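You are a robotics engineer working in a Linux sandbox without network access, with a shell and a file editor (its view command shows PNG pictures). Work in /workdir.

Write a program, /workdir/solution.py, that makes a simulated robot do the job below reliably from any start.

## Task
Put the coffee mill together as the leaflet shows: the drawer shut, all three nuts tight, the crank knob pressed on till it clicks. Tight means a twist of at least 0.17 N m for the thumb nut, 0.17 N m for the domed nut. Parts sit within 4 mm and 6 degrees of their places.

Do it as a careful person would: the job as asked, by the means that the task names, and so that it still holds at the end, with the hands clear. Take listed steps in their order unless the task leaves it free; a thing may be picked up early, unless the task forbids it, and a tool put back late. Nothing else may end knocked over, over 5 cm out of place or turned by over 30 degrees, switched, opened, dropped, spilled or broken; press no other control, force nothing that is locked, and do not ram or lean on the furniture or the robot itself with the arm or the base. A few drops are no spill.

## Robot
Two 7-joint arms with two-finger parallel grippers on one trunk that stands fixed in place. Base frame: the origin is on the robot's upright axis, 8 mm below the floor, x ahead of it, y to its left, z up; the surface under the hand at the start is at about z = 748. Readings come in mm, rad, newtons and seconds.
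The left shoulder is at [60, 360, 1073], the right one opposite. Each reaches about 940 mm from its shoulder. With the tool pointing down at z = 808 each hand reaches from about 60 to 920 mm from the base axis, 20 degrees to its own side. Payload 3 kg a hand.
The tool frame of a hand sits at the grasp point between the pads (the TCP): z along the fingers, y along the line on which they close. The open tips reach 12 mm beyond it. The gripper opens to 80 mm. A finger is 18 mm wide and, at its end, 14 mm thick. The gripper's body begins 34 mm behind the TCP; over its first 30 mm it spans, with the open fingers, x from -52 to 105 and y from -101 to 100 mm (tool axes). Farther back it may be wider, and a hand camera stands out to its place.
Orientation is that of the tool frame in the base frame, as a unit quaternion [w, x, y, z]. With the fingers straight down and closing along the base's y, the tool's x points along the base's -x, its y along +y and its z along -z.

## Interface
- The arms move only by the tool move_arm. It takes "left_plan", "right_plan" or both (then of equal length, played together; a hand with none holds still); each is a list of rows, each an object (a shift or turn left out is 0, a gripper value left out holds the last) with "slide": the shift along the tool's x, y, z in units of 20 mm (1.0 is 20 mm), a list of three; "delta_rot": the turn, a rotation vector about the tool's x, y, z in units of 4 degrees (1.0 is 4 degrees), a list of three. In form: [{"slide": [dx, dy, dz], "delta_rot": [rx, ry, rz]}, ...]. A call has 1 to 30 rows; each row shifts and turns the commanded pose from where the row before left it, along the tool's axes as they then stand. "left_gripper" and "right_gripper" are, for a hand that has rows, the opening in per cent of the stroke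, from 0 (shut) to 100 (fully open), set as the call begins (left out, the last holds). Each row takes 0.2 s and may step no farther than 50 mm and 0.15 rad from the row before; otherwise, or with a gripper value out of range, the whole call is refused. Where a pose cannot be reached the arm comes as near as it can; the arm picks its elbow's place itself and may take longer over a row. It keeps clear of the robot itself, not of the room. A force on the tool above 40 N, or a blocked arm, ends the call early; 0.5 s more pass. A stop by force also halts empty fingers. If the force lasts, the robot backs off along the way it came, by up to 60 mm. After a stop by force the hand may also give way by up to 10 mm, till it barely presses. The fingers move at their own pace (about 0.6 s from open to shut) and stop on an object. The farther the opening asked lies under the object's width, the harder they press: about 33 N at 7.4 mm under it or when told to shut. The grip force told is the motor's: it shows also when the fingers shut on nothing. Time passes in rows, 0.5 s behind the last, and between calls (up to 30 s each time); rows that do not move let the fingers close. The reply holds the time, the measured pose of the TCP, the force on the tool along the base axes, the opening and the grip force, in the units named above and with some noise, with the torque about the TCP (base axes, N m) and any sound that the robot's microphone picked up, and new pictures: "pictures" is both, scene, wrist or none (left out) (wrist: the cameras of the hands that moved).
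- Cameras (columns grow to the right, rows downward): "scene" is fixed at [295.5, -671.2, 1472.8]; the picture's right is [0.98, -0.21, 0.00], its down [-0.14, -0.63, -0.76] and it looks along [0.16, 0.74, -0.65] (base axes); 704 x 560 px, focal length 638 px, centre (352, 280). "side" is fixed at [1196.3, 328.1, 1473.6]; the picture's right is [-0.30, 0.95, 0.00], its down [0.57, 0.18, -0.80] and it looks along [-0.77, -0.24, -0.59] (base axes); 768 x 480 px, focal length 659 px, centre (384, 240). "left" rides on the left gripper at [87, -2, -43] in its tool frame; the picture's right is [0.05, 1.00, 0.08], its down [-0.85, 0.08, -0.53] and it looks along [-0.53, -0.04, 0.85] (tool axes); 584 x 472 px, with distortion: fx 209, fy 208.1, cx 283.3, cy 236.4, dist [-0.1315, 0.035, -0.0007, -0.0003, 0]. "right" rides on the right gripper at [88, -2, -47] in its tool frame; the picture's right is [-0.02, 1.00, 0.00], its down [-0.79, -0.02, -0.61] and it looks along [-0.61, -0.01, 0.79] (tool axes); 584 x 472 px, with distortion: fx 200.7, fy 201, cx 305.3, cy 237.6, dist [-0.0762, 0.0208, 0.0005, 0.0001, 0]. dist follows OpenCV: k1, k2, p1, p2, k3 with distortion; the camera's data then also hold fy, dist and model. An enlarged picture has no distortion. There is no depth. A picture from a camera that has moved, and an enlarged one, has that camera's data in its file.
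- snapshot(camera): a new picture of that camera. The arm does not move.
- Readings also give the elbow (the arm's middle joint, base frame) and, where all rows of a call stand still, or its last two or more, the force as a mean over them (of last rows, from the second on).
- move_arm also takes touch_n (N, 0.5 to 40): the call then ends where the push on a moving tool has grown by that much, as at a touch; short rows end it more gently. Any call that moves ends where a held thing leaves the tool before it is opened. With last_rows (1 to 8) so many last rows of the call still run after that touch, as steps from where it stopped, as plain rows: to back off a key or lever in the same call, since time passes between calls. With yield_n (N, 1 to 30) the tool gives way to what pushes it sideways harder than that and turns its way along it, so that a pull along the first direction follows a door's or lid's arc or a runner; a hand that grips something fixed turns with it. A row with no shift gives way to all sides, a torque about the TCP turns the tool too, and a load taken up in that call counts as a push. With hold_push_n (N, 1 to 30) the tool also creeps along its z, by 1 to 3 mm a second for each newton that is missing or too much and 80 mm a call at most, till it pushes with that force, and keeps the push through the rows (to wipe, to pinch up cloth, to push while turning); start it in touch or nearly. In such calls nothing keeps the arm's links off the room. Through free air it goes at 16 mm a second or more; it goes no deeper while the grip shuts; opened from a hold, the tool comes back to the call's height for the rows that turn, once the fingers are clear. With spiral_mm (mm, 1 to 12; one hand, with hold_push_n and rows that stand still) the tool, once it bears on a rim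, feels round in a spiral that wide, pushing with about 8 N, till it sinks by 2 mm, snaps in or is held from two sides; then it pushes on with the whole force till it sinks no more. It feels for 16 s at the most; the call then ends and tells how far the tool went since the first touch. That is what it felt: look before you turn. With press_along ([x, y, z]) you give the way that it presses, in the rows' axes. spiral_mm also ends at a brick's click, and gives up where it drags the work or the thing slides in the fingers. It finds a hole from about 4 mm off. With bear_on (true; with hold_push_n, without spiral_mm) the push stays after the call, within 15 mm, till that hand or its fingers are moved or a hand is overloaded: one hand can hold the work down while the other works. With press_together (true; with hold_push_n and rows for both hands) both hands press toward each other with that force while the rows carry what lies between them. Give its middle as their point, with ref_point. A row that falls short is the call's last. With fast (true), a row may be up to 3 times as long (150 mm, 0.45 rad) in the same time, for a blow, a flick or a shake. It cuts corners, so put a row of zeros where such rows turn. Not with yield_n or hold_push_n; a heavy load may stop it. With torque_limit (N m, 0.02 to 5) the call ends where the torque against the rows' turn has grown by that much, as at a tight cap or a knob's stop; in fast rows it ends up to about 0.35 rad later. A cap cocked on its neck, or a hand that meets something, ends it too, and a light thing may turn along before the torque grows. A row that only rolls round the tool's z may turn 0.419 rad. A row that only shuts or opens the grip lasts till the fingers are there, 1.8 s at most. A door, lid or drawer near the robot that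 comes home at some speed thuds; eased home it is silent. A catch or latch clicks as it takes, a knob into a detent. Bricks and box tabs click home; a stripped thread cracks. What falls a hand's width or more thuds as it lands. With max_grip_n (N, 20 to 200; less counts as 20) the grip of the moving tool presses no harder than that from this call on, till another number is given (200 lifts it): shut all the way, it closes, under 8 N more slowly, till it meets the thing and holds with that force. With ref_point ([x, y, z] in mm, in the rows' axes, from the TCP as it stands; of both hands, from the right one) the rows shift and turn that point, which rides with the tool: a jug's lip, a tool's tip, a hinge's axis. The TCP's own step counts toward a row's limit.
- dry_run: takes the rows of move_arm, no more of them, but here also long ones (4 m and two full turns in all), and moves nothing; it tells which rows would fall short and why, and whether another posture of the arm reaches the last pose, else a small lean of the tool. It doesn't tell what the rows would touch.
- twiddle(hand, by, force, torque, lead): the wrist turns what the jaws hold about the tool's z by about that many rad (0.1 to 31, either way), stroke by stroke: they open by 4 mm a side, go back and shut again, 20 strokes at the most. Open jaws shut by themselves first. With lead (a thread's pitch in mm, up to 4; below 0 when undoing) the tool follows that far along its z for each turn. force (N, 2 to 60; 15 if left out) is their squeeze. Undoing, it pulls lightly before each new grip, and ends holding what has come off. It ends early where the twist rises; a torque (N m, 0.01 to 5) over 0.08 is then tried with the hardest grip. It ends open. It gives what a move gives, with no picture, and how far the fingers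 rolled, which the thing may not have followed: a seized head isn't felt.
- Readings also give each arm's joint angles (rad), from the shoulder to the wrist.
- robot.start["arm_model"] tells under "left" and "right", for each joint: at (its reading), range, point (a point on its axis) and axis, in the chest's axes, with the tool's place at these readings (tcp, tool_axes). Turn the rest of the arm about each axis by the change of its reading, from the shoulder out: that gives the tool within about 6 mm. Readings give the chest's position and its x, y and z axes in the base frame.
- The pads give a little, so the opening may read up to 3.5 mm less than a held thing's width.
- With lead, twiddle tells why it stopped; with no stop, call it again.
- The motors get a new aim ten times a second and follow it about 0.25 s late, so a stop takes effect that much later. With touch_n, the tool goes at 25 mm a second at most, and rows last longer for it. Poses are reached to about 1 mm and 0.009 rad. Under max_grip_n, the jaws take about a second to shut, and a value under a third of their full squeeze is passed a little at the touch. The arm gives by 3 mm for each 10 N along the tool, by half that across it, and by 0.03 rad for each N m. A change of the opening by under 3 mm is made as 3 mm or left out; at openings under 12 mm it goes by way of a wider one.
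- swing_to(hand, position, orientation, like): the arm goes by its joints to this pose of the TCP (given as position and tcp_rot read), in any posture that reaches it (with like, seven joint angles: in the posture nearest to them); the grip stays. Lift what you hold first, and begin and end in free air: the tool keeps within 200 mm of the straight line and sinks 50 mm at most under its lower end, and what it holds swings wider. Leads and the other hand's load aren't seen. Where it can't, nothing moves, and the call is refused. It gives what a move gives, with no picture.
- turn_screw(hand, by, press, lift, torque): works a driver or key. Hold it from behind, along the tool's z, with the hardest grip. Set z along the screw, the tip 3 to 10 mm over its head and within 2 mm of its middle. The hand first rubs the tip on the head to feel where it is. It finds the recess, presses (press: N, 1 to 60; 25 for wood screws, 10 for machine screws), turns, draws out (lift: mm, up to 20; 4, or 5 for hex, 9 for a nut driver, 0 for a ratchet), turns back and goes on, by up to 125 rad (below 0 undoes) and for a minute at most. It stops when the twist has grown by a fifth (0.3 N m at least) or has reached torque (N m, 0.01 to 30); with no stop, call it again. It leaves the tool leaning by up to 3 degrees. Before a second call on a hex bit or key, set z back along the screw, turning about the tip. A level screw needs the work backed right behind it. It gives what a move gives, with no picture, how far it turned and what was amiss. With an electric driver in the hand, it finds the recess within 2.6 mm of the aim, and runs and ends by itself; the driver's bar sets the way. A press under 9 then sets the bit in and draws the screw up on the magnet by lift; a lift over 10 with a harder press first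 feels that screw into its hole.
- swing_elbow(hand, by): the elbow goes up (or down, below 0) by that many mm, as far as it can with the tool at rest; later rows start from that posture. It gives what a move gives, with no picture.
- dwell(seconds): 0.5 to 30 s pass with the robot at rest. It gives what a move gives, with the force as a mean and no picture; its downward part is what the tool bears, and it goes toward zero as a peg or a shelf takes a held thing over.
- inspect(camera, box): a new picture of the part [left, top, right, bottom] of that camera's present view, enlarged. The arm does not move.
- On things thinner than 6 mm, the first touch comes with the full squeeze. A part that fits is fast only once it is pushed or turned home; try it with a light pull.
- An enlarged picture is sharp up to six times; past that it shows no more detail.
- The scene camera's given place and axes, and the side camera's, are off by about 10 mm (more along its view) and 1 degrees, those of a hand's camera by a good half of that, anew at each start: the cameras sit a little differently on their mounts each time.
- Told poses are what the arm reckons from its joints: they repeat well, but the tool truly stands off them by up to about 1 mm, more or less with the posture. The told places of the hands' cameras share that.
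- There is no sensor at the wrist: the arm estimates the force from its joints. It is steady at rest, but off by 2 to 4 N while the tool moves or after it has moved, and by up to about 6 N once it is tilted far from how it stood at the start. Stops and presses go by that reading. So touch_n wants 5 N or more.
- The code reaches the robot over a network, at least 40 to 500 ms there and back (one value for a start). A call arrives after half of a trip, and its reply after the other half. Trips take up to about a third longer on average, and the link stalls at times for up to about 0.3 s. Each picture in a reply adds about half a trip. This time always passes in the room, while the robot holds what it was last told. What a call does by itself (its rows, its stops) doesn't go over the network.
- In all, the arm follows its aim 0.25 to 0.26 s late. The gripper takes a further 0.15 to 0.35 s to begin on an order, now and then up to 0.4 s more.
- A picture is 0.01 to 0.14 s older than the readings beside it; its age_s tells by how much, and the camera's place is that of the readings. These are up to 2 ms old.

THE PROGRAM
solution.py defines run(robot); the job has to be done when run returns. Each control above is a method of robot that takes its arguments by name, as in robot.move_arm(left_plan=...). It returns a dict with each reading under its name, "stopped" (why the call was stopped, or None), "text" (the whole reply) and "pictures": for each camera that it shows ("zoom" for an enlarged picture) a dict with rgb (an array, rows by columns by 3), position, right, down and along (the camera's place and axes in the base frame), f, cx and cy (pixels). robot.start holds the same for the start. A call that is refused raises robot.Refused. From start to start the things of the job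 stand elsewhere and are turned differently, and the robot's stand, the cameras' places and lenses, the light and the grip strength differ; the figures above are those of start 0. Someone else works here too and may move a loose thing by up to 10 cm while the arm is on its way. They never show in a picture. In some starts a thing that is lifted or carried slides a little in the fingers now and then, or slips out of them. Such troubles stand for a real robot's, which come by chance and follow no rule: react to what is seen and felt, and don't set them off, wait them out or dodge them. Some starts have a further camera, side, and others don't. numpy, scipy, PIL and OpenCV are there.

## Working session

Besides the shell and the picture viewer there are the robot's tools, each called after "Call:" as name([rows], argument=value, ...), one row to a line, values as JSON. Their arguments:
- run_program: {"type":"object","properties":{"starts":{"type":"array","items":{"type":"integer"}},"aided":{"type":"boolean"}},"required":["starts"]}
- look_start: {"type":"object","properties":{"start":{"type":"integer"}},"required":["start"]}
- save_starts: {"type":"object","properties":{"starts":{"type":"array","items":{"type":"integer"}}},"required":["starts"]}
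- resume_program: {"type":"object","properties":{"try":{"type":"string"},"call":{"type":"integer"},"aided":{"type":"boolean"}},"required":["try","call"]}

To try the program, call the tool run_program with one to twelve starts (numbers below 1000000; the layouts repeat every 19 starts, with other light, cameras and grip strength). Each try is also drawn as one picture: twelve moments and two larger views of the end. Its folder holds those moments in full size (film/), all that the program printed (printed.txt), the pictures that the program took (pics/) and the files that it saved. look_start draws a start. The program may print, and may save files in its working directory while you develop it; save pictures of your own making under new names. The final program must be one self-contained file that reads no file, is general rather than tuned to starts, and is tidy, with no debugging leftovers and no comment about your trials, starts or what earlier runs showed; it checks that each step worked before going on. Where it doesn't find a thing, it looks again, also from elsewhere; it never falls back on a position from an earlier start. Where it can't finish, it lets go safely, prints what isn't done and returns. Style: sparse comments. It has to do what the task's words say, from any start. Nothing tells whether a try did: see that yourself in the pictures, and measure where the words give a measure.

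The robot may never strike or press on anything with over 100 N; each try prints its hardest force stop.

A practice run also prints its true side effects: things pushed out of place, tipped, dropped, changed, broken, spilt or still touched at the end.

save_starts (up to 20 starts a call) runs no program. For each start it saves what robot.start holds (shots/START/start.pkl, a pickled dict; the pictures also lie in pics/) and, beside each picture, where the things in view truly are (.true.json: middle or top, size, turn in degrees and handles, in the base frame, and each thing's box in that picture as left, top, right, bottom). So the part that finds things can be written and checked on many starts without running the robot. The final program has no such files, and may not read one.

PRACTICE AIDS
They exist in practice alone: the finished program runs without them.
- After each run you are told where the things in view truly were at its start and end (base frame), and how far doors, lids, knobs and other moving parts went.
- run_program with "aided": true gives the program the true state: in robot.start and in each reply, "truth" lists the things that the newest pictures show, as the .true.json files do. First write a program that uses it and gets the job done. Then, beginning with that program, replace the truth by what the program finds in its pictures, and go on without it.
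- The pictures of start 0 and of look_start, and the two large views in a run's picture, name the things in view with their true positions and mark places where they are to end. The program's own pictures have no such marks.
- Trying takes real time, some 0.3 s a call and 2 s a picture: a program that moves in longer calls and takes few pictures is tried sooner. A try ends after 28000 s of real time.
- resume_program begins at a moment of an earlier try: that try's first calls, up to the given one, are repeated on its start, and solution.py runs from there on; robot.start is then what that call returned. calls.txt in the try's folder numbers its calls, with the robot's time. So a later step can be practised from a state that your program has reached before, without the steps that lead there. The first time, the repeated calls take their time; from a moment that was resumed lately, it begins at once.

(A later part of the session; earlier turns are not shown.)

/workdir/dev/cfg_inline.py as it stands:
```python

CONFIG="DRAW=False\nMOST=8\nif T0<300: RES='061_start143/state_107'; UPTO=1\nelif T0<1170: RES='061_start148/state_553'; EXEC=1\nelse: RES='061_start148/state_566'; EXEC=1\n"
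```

```bash
cd /workdir && for d in runs/062* runs/063*; do echo == $d; grep -v "^  mill.* 0\.[5-9][0-9]*$\|bias\|^== saved\|times; it has\|torque grew\|^    peck" $d/log.txt | cut -c1-220; done
```

```text
== runs/062_start143
   > 232.4 left left hand out of reach, approached as far as the arm can: row 21 (row 21: joint 3, 6 at its end (1 is at the shoulder); short by 3.0 mm and 0.052 rad)
   > 232.4 right left hand out of reach, approached as far as the arm can: row 21 (row 21: joint 3, 6 at its end (1 is at the shoulder); short by 3.0 mm and 0.052 rad)
carry drawer to [480.   158.34 837.64] yaw 180.0 tilt 90.0
   > 233.9 left left hand out of reach, approached as far as the arm can: row 1 (row 1: joint 3, 6 at its end (1 is at the shoulder); short by 5.0 mm and 0.087 rad)
the left arm stopped: out of reach; trying again
!! TROUBLE t=234 n=108 fit_part>mount>put_on>fetch>carry>travel>fly>cross>go 
   > 239.2 left left hand out of reach, approached as far as the arm can: row 6 (row 6: joint 3, 6 at its end (1 is at the shoulder); short by 6.0 mm and 0.0 rad)
   > 240.2 left left hand out of reach, approached as far as the arm can: row 2 (row 2: joint 3, 6 at its end (1 is at the shoulder); short by 15.0 mm and 0.017 rad)
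  swing refused it found no way there; nothing moved [-2.58 -0.11  2.74  2.42 -2.04 -0.58  0.38] [ 0.54 -0.36 -0.    2.32  0.    1.17 -0.79] 0.3333333333333333
carry drawer to [480.   158.34 837.64] yaw 180.0 tilt 90.0
   > 242.5 left left hand out of reach, approached as far as the arm can: row 1 (row 1: joint 3, 6 at its end (1 is at the shoulder); short by 10.0 mm and 0.087 rad)
the left arm stopped: out of reach; trying again
!! TROUBLE t=242 n=115 fit_part>mount>put_on>fetch>carry>travel>fly>cross>go 
   > 245.0 left left hand out of reach, approached as far as the arm can: row 4 (row 4: joint 3, 6 at its end (1 is at the shoulder); short by 4.0 mm and 0.0 rad)
   > 246.0 left left hand out of reach, approached as far as the arm can: row 2 (row 2: joint 3, 6 at its end (1 is at the shoulder); short by 5.0 mm and 0.0 rad)
   > 246.8 left left hand out of reach, approached as far as the arm can: row 1 (row 1: joint 3, 6 at its end (1 is at the shoulder); short by 11.0 mm and 0.0 rad)
  swing refused it found no way there; nothing moved [-2.54 -0.05  2.72  2.41 -2.13 -0.57  0.5 ] [ 0.55 -0.37 -0.    2.34 -0.    1.18 -0.79] 0.3333333333333333
carry drawer to [480.   158.34 837.64] yaw 180.0 tilt 90.0
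   > 249.1 left left hand out of reach, approached as far as the arm can: row 1 (row 1: joint 3, 6 at its end (1 is at the shoulder); short by 12.0 mm and 0.087 rad)
the left arm stopped: out of reach; trying again
!! TROUBLE t=249 n=122 fit_part>mount>put_on>fetch>carry>travel>fly>cross>go 
   > 251.5 left left hand out of reach, approached as far as the arm can: row 4 (row 4: joint 3, 6 at its end (1 is at the shoulder); short by 3.0 mm and 0.0 rad)
   > 252.5 left left hand out of reach, approached as far as the arm can: row 2 (row 2: joint 3, 6 at its end (1 is at the shoulder); short by 6.0 mm and 0.0 rad)
   > 253.4 left left hand out of reach, approached as far as the arm can: row 1 (row 1: joint 3, 6 at its end (1 is at the shoulder); short by 12.0 mm and 0.0 rad)
  swing refused it found no way there; nothing moved [-2.51 -0.01  2.71  2.41 -2.2  -0.57  0.59] [ 0.56 -0.39 -0.    2.35 -0.    1.18 -0.79] 0.3333333333333333
carry drawer to [480.   158.34 837.64] yaw 180.0 tilt 90.0
   > 255.7 left left hand out of reach, approached as far as the arm can: row 1 (row 1: joint 3, 6 at its end (1 is at the shoulder); short by 11.0 mm and 0.07 rad)
the left arm stopped: out of reach; trying again
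!! TROUBLE t=256 n=129 fit_part>mount>put_on>fetch>carry>travel>fly>cross>go 
   > 261.6 left left hand out of reach, approached as far as the arm can: row 9 (row 9: joint 5, 6 at its end (1 is at the shoulder); short by 5.0 mm and 0.0 rad)
   > 262.4 left left hand out of reach, approached as far as the arm can: row 1 (row 1: joint 5, 6 at its end (1 is at the shoulder); short by 14.0 mm and 0.0 rad)
  swing refused it found no way there; nothing moved [-1.63  0.27  2.04  2.28 -2.86 -0.57  1.35] [ 0.57 -0.42 -0.    2.38 -0.    1.18 -0.79] 0.3333333333333333
carry drawer to [480.   158.34 837.64] yaw 180.0 tilt 90.0
  inhand [0.09 0.54 0.45] yaw -0.2 tilt 2.1 0.49 16.8 vs grip [ 0.6   0.02 -0.01] yaw -0.3 tilt 2.2
  set down [ 0.11 -2.32  0.12] yaw 0.0 tilt 0.2
   > 276.8 left left hand out of reach, approached as far as the arm can: row 2 (row 2: joint 5, 6 at its end (1 is at the shoulder); short by 23.0 mm and 0.105 rad)
the left arm stopped: out of reach; trying again
!! TROUBLE t=277 n=143 fit_part>mount>put_on>fetch>carry>find_again>vantage>travel>fly>cross>go 
   > 279.4 left left hand out of reach, approached as far as the arm can: row 4 (row 4: joint 5, 6 at its end (1 is at the shoulder); short by 5.0 mm and 0.017 rad)
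   > 280.6 left left hand out of reach, approached as far as the arm can: row 3 (row 3: joint 5, 6 at its end (1 is at the shoulder); short by 6.0 mm and 0.017 rad)
   > 281.4 left left hand out of reach, approached as far as the arm can: row 1 (row 1: joint 5, 6 at its end (1 is at the shoulder); short by 7.0 mm and 0.0 rad)
  swung left [-0.78  0.66  1.07  2.07 -2.84 -0.58  1.51] [-0.55 -0.23  0.77  2.75 -1.05 -0.42  0.04] [  77.   303.1 1393.9] [111.05  44.72] t=285 n=148
  swung left [-0.78  0.66  1.07  2.07 -2.84 -0.58  1.51] [ 0.44 -0.35  0.15  2.59 -0.89  0.64  0.09] [  25.1  362.9 1398.2] [55.39 40.07] t=287 n=149
  swung left [-0.78  0.66  1.07  2.07 -2.84 -0.58  1.51] [ 0.51 -0.26 -0.01  2.23 -0.01  1.18 -0.78] [  60.   361.1 1400. ] [1.13 0.36] t=289 n=150
site 5.0 [610.82 307.05 739.  ] yaw -96.3 tilt 0.0 from [610.82 307.05 739.  ] yaw -96.3 tilt 0.0
carry drawer to [408.15 220.   739.  ] yaw -90.0 tilt 0.0
take drawer right 6.0 lean 40 open 14 t=290 n=151
   > 316.4 left left hand out of reach, approached as far as the arm can: row 1
  elbow left -114 -21 [-0.61 -0.77 -0.07  2.57 -0.05  1.34 -0.65] (np.float64(1.3096456059392794), np.float64(0.48616789373146646))
   > 322.5 right right hand out of reach, approached as far as the arm can: row 1
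  elbow right -115 -146 [ 0.63  0.35  0.23  2.08  1.13  0.41 -1.74] (np.float64(0.6404899437632676), np.float64(0.2785136569190254))
  see drawer [480.87 119.08 837.63] yaw 0.4 tilt 90.0 0.61 0.0
the drawer lies otherwise than it seemed to; trying again
!! TROUBLE t=322 n=157 fit_part>mount>put_on>fetch>carry>take 
carry drawer to [469.35 146.65 739.  ] yaw 45.0 tilt 0.0
take drawer left 11.0 lean 40 open 14 t=330 n=161
  swung right [ 0.38 -0.34 -0.09  2.28  0.31  1.11 -0.55] [ 0.   -0.77 -0.    2.57  0.    1.34 -0.  ] [-102.  -360.1 1356.9] [0.87 0.26] t=337 n=163
   > 342.2 left left hand out of reach, approached as far as the arm can: row 1
  elbow left 212 212 [ 0.28 -0.03  0.05  2.54  1.14  0.74 -2.15] (np.float64(2.073278933584352), np.float64(0.3296911681960749))
  see drawer [481.47 117.83 837.63] yaw -0.2 tilt 90.0 0.54 0.0
  see drawer [480.63 117.73 837.7 ] yaw -1.7 tilt 90.0 0.53 0.0
  width 16.8 18.1 43.5 z 0.4
  inhand [ 0.21 -0.48 -0.04] yaw -0.1 tilt 0.7 0.55 16.8 vs grip [-0.04  0.29 -0.18] yaw -0.2 tilt 0.4
  set down [ 0.69 -0.7  -0.61] yaw 0.4 tilt 0.4
carry drawer to [432.   136.15 739.  ] yaw 0.0 tilt 0.0
take drawer right 1.0 lean 0 open 14 t=369 n=181
  swung left [ 0.58  0.2  -0.13  1.63 -0.23  2.04 -0.27] [-0.7  -0.77  0.    2.57  0.    1.34 -0.7 ] [ -63.1  255.9 1357. ] [0.52 0.28] t=376 n=183
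  see drawer [468.76 147.02 739.  ] yaw 45.3 tilt 0.0 0.55 0.0
  see drawer [468.58 147.01 739.  ] yaw 45.3 tilt 0.0 0.53 0.0
  width 3.2 3.4 42.8 z 0.1
  inhand [-0.22  0.34  0.02] yaw -0.2 tilt 0.3 0.52 3.2 vs grip [-0.12  0.29 -0.2 ] yaw 0.1 tilt 0.4
  set down [ 0.81  0.28 -0.2 ] yaw 0.0 tilt 0.4
take drawer right 3.5 lean 20 open 14 t=406 n=201
  see drawer [432.98 135.96 738.99] yaw 0.1 tilt 0.0 0.56 0.0
  see drawer [433.22 136.71 739.  ] yaw 0.1 tilt 0.0 0.58 0.0
  width 3.1 3.4 43.1 z 0.1
  inhand [ 0.17 -0.1   1.41] yaw -0.8 tilt 0.5 0.61 3.1 vs grip [-0.4  -0.28 -1.68] yaw 0.6 tilt 0.4
  inhand [-0.1  -0.09 -0.08] yaw 0.1 tilt 0.5 0.59 3.1 vs grip [-0.04 -0.19 -1.85] yaw 0.6 tilt 0.2
  drawer in 15.8 [-3.2 -0.4  0.8]
  over drawer [  -0.07 -109.3     8.14] yaw -0.1 tilt 3.8 [0.37, 0.21, 0.26, 0.27, 0.29, 0.32, 0.32, 0.18, 0.18, 0.18, 0.2, 0.24, 0.24, 0.35, 0.6, 0.6, 0.34, 0.32, 0.28, 0.28, 0.26, 0.26, 0.19, 0.18, 0.19, 0.18, 0.16] 
 mounted drawer [53.79  3.18  3.84] t=450 n=232
  drawer at [  -0.1  -109.4     8.42] yaw 0.2 tilt 3.7 0.63 
  knob width 17.0
  mill [-0.36 -0.04  0.31] yaw -0.0 tilt 0.0 0.48
  pushed [ 1.06 -1.1   0.39] yaw -0.3 tilt 0.1 [-5.2  0.2  1.2]
  over drawer [ -0.28 -56.38  11.32] yaw 0.0 tilt 0.0 [0.02, 0.62, 0.66, 0.36, 0.37, 0.12, 0.11, 0.07, 0.07, 0.06, 0.03, 0.02, 0.02, 0.03, 0.02, 0.02, 0.02, 0.01, 0.03, 0.03, 0.02, 0.02, 0.02, 0.02, 0.02, 0.02, 0.06] 
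  swung right [ 0.63 -0.42 -0.28  2.35 -0.24  1.02 -0.41] [ 0.   -0.77 -0.    2.57  0.    1.34  0.  ] [ -99.9 -360.  1358.1] [0.67 0.26] t=497 n=254
   > 501.6 left left hand out of reach, approached as far as the arm can: row 1
  elbow left 110 83 [-0.36 -0.81  0.28  2.57  0.2   1.37 -0.21] (np.float64(1.6193796280985737), np.float64(0.47247042434881026))
DONE t=502 n=257
== runs/063_start148
  rehearsal: found no way to get at the sleeve
  rehearsal: found no way to get at the sleeve
push case left [533.82 220.   737.05] yaw -80.7 tilt 0.0 tool [548.57 129.16 832.49] yaw -50.0 tilt 14.3 [-8.04 49.35 -0.  ] t=1185 n=566
carry sleeve to [480.    47.27 743.67] yaw -90.0 tilt 50.0
take sleeve left 7.9 lean 5 open 7 t=1212 n=577
  see sleeve [681.18 221.97 745.63] yaw 45.3 tilt 90.0 0.47 0.0
  see sleeve [673.05 214.14 745.64] yaw 37.1 tilt 90.0 0.57 0.0
the sleeve lies otherwise than it seemed to; trying again
!! TROUBLE t=1227 n=581 fit_part>mount>put_on>fetch>carry>take 
carry sleeve to [495.09   0.91 743.18] yaw -45.0 tilt 45.0
take sleeve left 4.6 lean 20 open 14 t=1236 n=585
  see sleeve [672.13 213.2  745.64] yaw 36.0 tilt 90.0 0.46 0.0
  see sleeve [672.96 213.27 745.63] yaw 31.7 tilt 90.0 0.39 0.0
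  width 14.8 16.2 25.8 z -0.6
  inhand [ 0.3  -0.19  0.56] yaw 0.1 tilt 0.2 0.62 14.8 vs grip [-0.94 -0.26  0.19] yaw 0.9 tilt 0.4
  set down [1.62 0.64 0.85] yaw -0.2 tilt 0.1
 find sleeve [([502.0, -4.0], 0.59), ([504.0, -11.0], 0.45), ([509.0, -2.0], 0.44)]
  see sleeve [502.    -5.09 737.17] yaw -0.6 tilt 0.0 0.59 0.0
take sleeve left 1.0 lean 0 open 14 t=1294 n=615
  see sleeve [502.22  -5.15 737.17] yaw -91.2 tilt 0.0 0.62 0.0
  see sleeve [502.08  -4.99 738.27] yaw -90.3 tilt 0.7 0.54 0.0
  width 15.0 15.6 25.5 z 1.0
  inhand [-0.68 -0.27  0.4 ] yaw -0.1 tilt 1.4 0.47 15.0 vs grip [-1.55 -0.32 -0.54] yaw 0.1 tilt 1.6
  mill [-0.5   0.06  0.19] yaw 0.1 tilt 0.0 0.46
  host [-0.   -0.   53.19] yaw -2.2 tilt 0.0 [ -0.06  -0.08 193.19] [(-82, 0.67), (-82, 0.67), (-81, 0.67), (-83, 0.67), (-56, 0.53), (-52, 0.52)] 
  inhand [-0.38  0.17  0.55] yaw -0.1 tilt 0.0 0.45 15.0 vs grip [-1.19 -0.16 -1.11] yaw 0.3 tilt 1.7
  down to 1.16 [-0.32 -0.56] [-1.4  2.1  0.2] t=1337 n=637
  mill [ 0.56  0.39 -0.97] yaw 0.0 tilt 0.0 0.45
  over sleeve [ -0.14  -0.17 148.32] yaw 59.0 tilt 2.0 [0.68, 0.68, 0.67, 0.6, 0.25, 0.26, 0.18, 0.16, 0.15, 0.08, 0.09, 0.12] 
 mounted sleeve [1.12 0.15 1.98] t=1343 n=643
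  swung left [-0.35 -0.38  0.47  2.24  0.18  1.22 -0.26] [ 0.   -0.77  0.    2.57  0.    1.34  0.  ] [-101.1  360.  1357. ] [0.68 0.16] t=1359 n=649
DONE t=1362 n=651
```

```bash
cd /workdir && wc -l src/*.py && cat dev/config.py && cat dev/mk.sh && cat build.py
```

```text
   164 src/a_geom.py
   297 src/b_vision.py
   177 src/c_parts.py
   297 src/d_arm.py
   236 src/e_bench.py
   390 src/e_survey.py
   320 src/f_hands.py
   202 src/g_site.py
   448 src/h_fit.py
   107 src/i_job.py
  2638 total
DRAW=False
MOST=8
if T0<300: RES='061_start143/state_107'; UPTO=1
elif T0<1170: RES='061_start148/state_553'; EXEC=1
else: RES='061_start148/state_566'; EXEC=1
#!/bin/bash
# mk.sh [full]
cd /workdir; [ "$1" = full ] && printf 'UPTO=14\nMOST=16\nDRAW=True\n' > dev/config.py
python3 -c "print('\nCONFIG='+repr(open('dev/config.py').read()))" > dev/cfg_inline.py
python3 build.py dev/trace.py dev/exp2.py dev/cfg_inline.py
import glob,sys
final='final' in sys.argv
files=sorted(glob.glob('/workdir/src/*.py'))+[a for a in sys.argv[1:] if a.endswith('.py')]
s=''.join(open(f).read() for f in files)
if final: s=''.join(l for l in s.splitlines(True) if '#DEV' not in l)
open('/workdir/solution.py','w').write(s); compile(s,'solution.py','exec'); print(len(s.splitlines()),'lines')
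```

```bash
cd /workdir && cat src/d_arm.py
```

```text
# ---------------------------------------------------------------- arms

TIP, SPAN = 12.0, 712.0
STILL = {'slide': [0.0, 0.0, 0.0]}
WRIST_BOX = np.array([[-70, 88, -120, 120, -70, 62]])
FOREARM_BOX = np.array([[-300, 0, -120, 120, -58, 58]])


class Trouble(Exception):
    """A step did not work; the things named with it may no longer be where they were."""

    def __init__(self, message, *things):
        super().__init__(message)
        self.things = things


def hand_boxes(width):
    """The hand as boxes (x0, x1, y0, y1, z0, z1) in the tool frame."""
    w = width / 2
    finger = np.array([[-5.5, 5.5, w, w + 13.8, 9, TIP], [-8.8, 8.8, w, w + 14.2, -5, 9.5],
                       [-9.5, 9.5, w + 7, w + 22, -12, -5], [-10, 10, w + 12, w + 29, -19, -12],
                       [-10.5, 10.5, w + 15, w + 36, -35, -19]])
    other = finger[:, [0, 1, 3, 2, 4, 5]] * [1, 1, -1, -1, 1, 1]
    body = [[-21, 21, -102, 102, -56, -34], [-27, 27, -103, 103, -76, -56], [-33, 33, -112, 112, -130, -76],
            [-53, -20, -19, 19, -90, -36], [70, 110, -20, 18, -82, -38], [30, 80, -9, 7, -104, -62],
            [-62, 62, -85, 85, -165, -110], [-55, 55, -55, 55, -260, -165]]
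    return np.vstack([finger, other, body])


def pads_mesh(width):
    def face(y):
        half = np.array([[5.4, y, 12.25], [7.7, y, 10.9], [8.77, y, 8.5], [8.77, y, -5.2]])
        return np.vstack([half, half[::-1] * [-1, 1, 1]])

    pad = loft([face(width / 2), face(width / 2 + 9.45)])
    return pad + pad.moved(turn(EZ, 180))


def hand_mesh(width):
    """What the hand hides from its own camera, with a little to spare."""
    w = width / 2 - 0.25
    finger = (loft([oblong(-11, 11, w + 9, w + 42, -36), oblong(-11, 11, w + 10, w + 39, -24),
                    oblong(-9.5, 9.5, w + 7, w + 17, -5)]) + block(-9.2, 9.2, w, w + 15, -5.8, 11))
    return finger + finger.moved(turn(EZ, 180)) + block(-19, 22, -104, 104, -100, -32.5)


def tool_pose(p, yaw, lean=(0.0, 0.0, 0.0)):
    return pose(p, rot(lean)) @ turn(EZ, yaw) @ DOWN


def lean_and_yaw(T):
    down = -T[:3, 2]
    lean = unit(np.cross(EZ, down)) * np.radians(angle(EZ, down))
    return lean, yaw_of(pose(R=rot(-lean)) @ T @ DOWN)


def drawn_back(T, way):
    """The tool's pose moved upward in the plane of the pads."""
    return pose(way * unit(EZ - T[2, 1] * T[:3, 1])) @ T


def between(A, B, step, step_turn=0.13):
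    """Poses along the straight way from A (left out) to B."""
    d, r = B[:3, 3] - A[:3, 3], rotvec(B[:3, :3] @ A[:3, :3].T)
    n = int(max(1, np.ceil(norm(d) / step), np.ceil(norm(r) / step_turn)))
    return [pose(A[:3, 3] + d * t, rot(r * t) @ A[:3, :3]) for t in np.arange(1, n + 1) / n]


class Arm:
    def __init__(self, robot, side):
        self.robot, self.side = robot, side
        self.sign = 1 if side == 'left' else -1
        model = robot.start['arm_model'][side]
        self.chest = pose(robot.start['chest position'], np.array(robot.start['chest axes']).T)
        self.q_at, self.limits = np.array(model['at']), np.array(model['range'])
        self.pivots, self.axes = np.array(model['point']), unit(np.array(model['axis']))
        self.tool_at = pose(model['tcp'], np.array(model['tool_axes']).T)
        self.shoulder = apply(self.chest, self.pivots[0])
        # what the told poses are off by: in base axes, in the tool's and in the camera's
        self.drift = self.offset = self.mount = np.eye(4)
        self.read(robot.start)
        self.aim = self.T
        self.lens = robot.start['pictures'].get(side) or robot.snapshot(camera=side)['pictures'][side]
        self.bracket = inv(self.T) @ camera_pose(self.lens)
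        self.load = self.grip = self.hold = self.bias = None
        self.bumps = []  # poses in which the hand was stopped

    def read(self, reply):
        w, x, y, z = reply[self.side + '_tcp_rot']
        self.told = pose(reply[self.side + '_position'], Rotation.from_quat([x, y, z, w]).as_matrix())
        self.q = np.array(reply[self.side + '_joint angles'])
        self.elbow = np.array(reply[self.side + '_elbow'])
        self.force = np.array(reply[self.side + '_ft_force'])  #DEV
        self.torque = np.array(reply[self.side + '_torque'])  #DEV
        self.width = reply[self.side + '_grip_width']
        self.squeeze = reply[self.side + '_finger_force']
        self.stopped, self.text = reply['stopped'], reply['text']
        trace_reply(self, reply)  #DEV

    @property
    def T(self):
        return self.drift @ self.told @ self.offset

    @property
    def camera(self):
        """The camera's pose in the tool frame."""
        return inv(self.offset) @ self.bracket @ self.mount

    def chain(self, q):
        T, pivots, axes = self.chest, [], []
        for pivot, axis, a in zip(self.pivots, self.axes, q - self.q_at):
            pivots.append(apply(T, pivot))
            axes.append(T[:3, :3] @ axis)
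            R = rot(axis * a)
            T = T @ pose(pivot - R @ pivot, R)
        return T @ self.tool_at, np.array(pivots), np.array(axes)

    def bearing(self, p):
        return np.degrees(np.arctan2(p[1] - self.shoulder[1], p[0] - self.shoulder[0]))

    def easy_yaw(self, p):
        """The hand's yaw at p with the last joint in the middle of its range."""
        return self.bearing(p) + self.sign * np.degrees(self.limits[6].mean())

    def twist(self, T):
        return wrap(lean_and_yaw(T)[1] - self.easy_yaw(apply(T, [0, 0, -200])))

    def wrist(self, T):
        """The wrist's frame with the tool at T: x toward the hand, z as the tool's."""
        flange, z = apply(T, [0, 0, -207]), T[:3, 2]
        y = unit(np.cross(z, (flange - self.shoulder) * [1, 1, 0]))
        return pose(flange, np.c_[np.cross(y, z), y, z]) @ shift(-88)

    def bulk(self, T, opening):
        """The hand, the wrist and the forearm, as (boxes, pose)."""
        wrist = self.wrist(T)
        back = self.shoulder - wrist[:3, 3]
        bend = np.arccos(np.clip((393 ** 2 + back @ back - 327 ** 2) / (2 * 393 * norm(back)), -1, 1))
        rise = 90 - angle(back, EZ) + np.degrees(bend)
        forearm = pose(wrist[:3, 3]) @ turn(EZ, self.bearing(wrist[:3, 3])) @ turn(EY, rise)
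        return [(hand_boxes(opening), T), (WRIST_BOX, wrist), (FOREARM_BOX, forearm)]

    def strain(self, T):
        """How awkward it is to hold the tool at T; infinite where it is plainly out of reach."""
        flange = apply(T, [0, 0, -207]) - self.shoulder
        ahead = flange * [1, 1, 0]
        wrist = flange - 88 * unit(ahead - (ahead @ T[:3, 2]) * T[:3, 2])
        span, twist, lean = norm(wrist), abs(self.twist(T)), angle(-T[:3, 2], EZ)
        if not 235 < span < SPAN or norm(wrist[:2]) < 200 or twist > 140 or lean > 53:
            return np.inf
        bumps = sum(norm((B - T)[:2, 3]) < 40 and norm((B - T)[:3, :3]) < 0.5 for B in self.bumps)
        return (twist / 100) ** 4 + ((span - 460) / 215) ** 8 + lean / 8 + 5 * bumps

    def drawn_in(self, T, spare=5.0):
        """T moved level toward the shoulder as far as the arm needs to reach it."""
        wrist = self.wrist(T)[:3, 3] - self.shoulder
        excess = norm(wrist[:2]) - np.sqrt(max((SPAN - spare) ** 2 - wrist[2] ** 2, 0))
        return pose(-max(excess, 0) * unit(wrist * [1, 1, 0])) @ T

    def posture(self, T):
        """Joint angles, elbow up and well inside their ranges, that reach T; None if there are none."""
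        q = np.array([-self.sign * np.radians(self.bearing(T[:3, 3])), 0.4, 0, 1.9, 0, 0.85,
                      self.limits[6].mean() + self.sign * np.radians(self.twist(T))])
        ease = np.array([1, 1, 0.25, 1, 1, 1, 1])
        for _ in range(25):
            at, pivots, axes = self.chain(q)
            error = np.r_[(T[:3, 3] - at[:3, 3]) / 300, cv2.Rodrigues(T[:3, :3] @ at[:3, :3].T)[0].ravel()]
            if norm(error) < 3e-3:
                spare = np.minimum(q - self.limits[:, 0], self.limits[:, 1] - q)
                return q if (spare > [0.15, 0.1, 0.15, 0.12, 0.2, 0.2, 0.3]).all() and q[3] > 0.65 else None
            J = np.vstack([np.cross(axes, at[:3, 3] - pivots).T / 300, axes.T]) * ease
            step = ease * (J.T @ np.linalg.solve(J @ J.T + 2e-3 * np.eye(6), error))
            q = q + step * min(1.0, 0.5 / np.abs(step).max())
        return None

    def arc(self, A, B, step):
        """Poses from A to B that go round the arm's column and keep the last joint inside its range."""
        def state(T):
            yaw = self.easy_yaw(apply(T, [0, 0, -200])) + self.twist(T)
            return np.r_[self.bearing(T[:3, 3]), norm((T[:3, 3] - self.shoulder)[:2]), T[2, 3], yaw, lean_and_yaw(T)[0]]

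        a, b = state(A), state(B)
        way = np.hypot(norm((b - a)[1:3]), np.radians(b[0] - a[0]) * max(a[1], b[1]))
        n = int(max(way / step, (abs(b[3] - a[3]) + np.degrees(norm((b - a)[4:]))) / 7.5)) + 1
        column = shift(*self.shoulder[:2])
        return [tool_pose(apply(column @ turn(EZ, s[0]), [s[1], 0, s[2]]), s[3], s[4:])
                for s in np.linspace(a, b, n + 1)[1:]]

    def rows(self, rows, grip=None, **options):
        if grip is not None:
            options[self.side + '_gripper'] = float(np.clip(grip / 0.8, 0, 100))
        self.read(self.robot.move_arm(**{self.side + '_plan': rows}, **options))

    def follow(self, poses, rest=1, **options):
        """Moves through the poses; tells whether it got to the end without a stop."""
        rows = []
        for T in poses:
            step = self.offset @ inv(self.aim) @ T @ inv(self.offset)
            step[:3, 3] = step[:3, 3].round(1)  # the robot takes shifts in tenths of a millimetre
            rows.append({'slide': (step[:3, 3] / 20).tolist(), 'delta_rot': (np.degrees(rotvec(step)) / 4).tolist()})
            self.aim = pose((self.aim @ inv(self.offset) @ step @ self.offset)[:3, 3], T)
        rows += [STILL] * rest
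        for k in range(0, len(rows), 30):
            self.rows(rows[k:k + 30], **options)
            if self.stopped or 'out of reach' in self.text:
                self.aim = self.T
                return False
        return True

    def go(self, poses, **options):
        """Moves through free air."""
        if not self.follow(poses, **options) and (self.stopped or self.miss(poses[-1])[0] > 3):
            why = (self.stopped or 'out of reach').split(';')[0].split(': ')[-1].split(' (')[0]
            self.bumps += [] if 'left the tool' in why else [self.T]
            raise Trouble(f'the {self.side} arm stopped: {why}')

    def move(self, T, step=30.0, **options):
        self.go(between(self.aim, T, step), **options)

    def miss(self, T):
        return norm(T[:3, 3] - self.T[:3, 3]), np.degrees(norm(rotvec(inv(T) @ self.T)))

    def home_in(self, T, within=0.35, point=(0, 0, 0), tries=4):
        """Small corrections in free air, till a point that rides with the tool is where T puts it."""
        for k in range(tries):
            error = apply(T, point) - apply(self.T, point)
            if norm(error * [1, 1, 0.5]) < within and self.miss(T)[1] < 0.6:
                break
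            self.aim = pose(error * (0.3 if k else 0.0)) @ self.T
            self.move(T)

    def touch(self, T, force=8.0, step=1.0):
        """Moves toward T; tells whether it met something on the way."""
        return not self.follow(between(self.aim, T, step), touch_n=force)

    def fingers(self, width):
        self.rows([STILL] * 2, grip=width, max_grip_n=200)

    def holds_load(self):
        return max(self.grip.width - 5, 0.4 * self.grip.width) < self.width < self.grip.width + 10

    def raise_elbow(self):
        aside = (self.elbow - self.shoulder) @ self.wrist(self.T)[:3, 1]
        if abs(aside) > 110:
            try:
                self.read(self.robot.swing_elbow(hand=self.side, by=250))
            except self.robot.Refused:
                return
            print('  elbow', self.side, round(aside), round((self.elbow - self.shoulder) @ self.wrist(self.T)[:3, 1]), self.q, self.miss(self.aim))  #DEV
            self.aim = self.T

    def tangled(self):
        return np.abs(self.q[[2, 4]]).max() > 2.0 or np.minimum(self.q - self.limits[:, 0], self.limits[:, 1] - self.q).min() < 0.06

    def swing(self, T):
        """Goes by the joints to T, into the usual posture; tells whether it got there."""
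        start, q, goal = self.T[:3, 3], self.q, self.posture(T)
        if goal is None:
            return False
        for t in np.linspace(0, 1, 2 + int(np.abs(goal - q)[:6].max() / 1.3))[1:]:
            like, p = q + t * (goal - q), start + t * (T[:3, 3] - start)
            orientation = np.roll(Rotation.from_matrix(self.chain(like)[0][:3, :3]).as_quat(), 1)
            try:
                self.read(self.robot.swing_to(hand=self.side, position=p.tolist(), orientation=orientation.tolist(), like=like.tolist()))
            except self.robot.Refused as why:  #DEV
                print('  swing refused', why, q, goal, t)  #DEV
                return False  #DEV
            except self.robot.Refused:
                return False
            self.aim = self.T
            print('  swung', self.side, q, self.q, self.elbow, np.array(self.miss(T)), now())  #DEV
            if self.stopped:
                raise Trouble(f'the {self.side} arm was stopped as it swung')
        return True

    def look(self, points):
        """An enlarged picture from the hand's camera that takes in the points."""
        lens = self.lens
        size = np.array(lens['rgb'].shape[1::-1])
        X = apply(inv(self.T @ self.camera), points)
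        X = np.c_[np.clip(X[:, :2] / np.maximum(X[:, 2:], 1.0), -1.6, 1.6), np.ones(len(X))]
        K = np.array([[lens['f'], 0, lens['cx']], [0, lens.get('fy', lens['f']), lens['cy']], [0, 0, 1]])
        pixels = cv2.projectPoints(X, np.zeros(3), np.zeros(3), K, np.array(lens.get('dist', [0.0] * 5), float))[0][:, 0]
        lo, hi = np.clip([pixels.min(0), pixels.max(0)], 0, size)
        half = size / 2 * np.clip(((hi - lo) / size).max(), 1 / 6, 1)
        middle = np.clip((lo + hi) / 2, half, size - half)
        box = [int(round(v)) for v in (*(middle - half), *(middle + half))]
        reply = self.robot.inspect(camera=self.side, box=box)
        trace_picture(self, reply)  #DEV
        return self.view(reply['pictures']['zoom'], self.told, self.width)

    def view(self, picture, told, width):
        view = View(picture, [(hand_mesh(width), self.drift @ told @ self.offset)])
        view.T, view.source = self.drift @ view.T @ self.mount, (picture, told, width)
        return view
```

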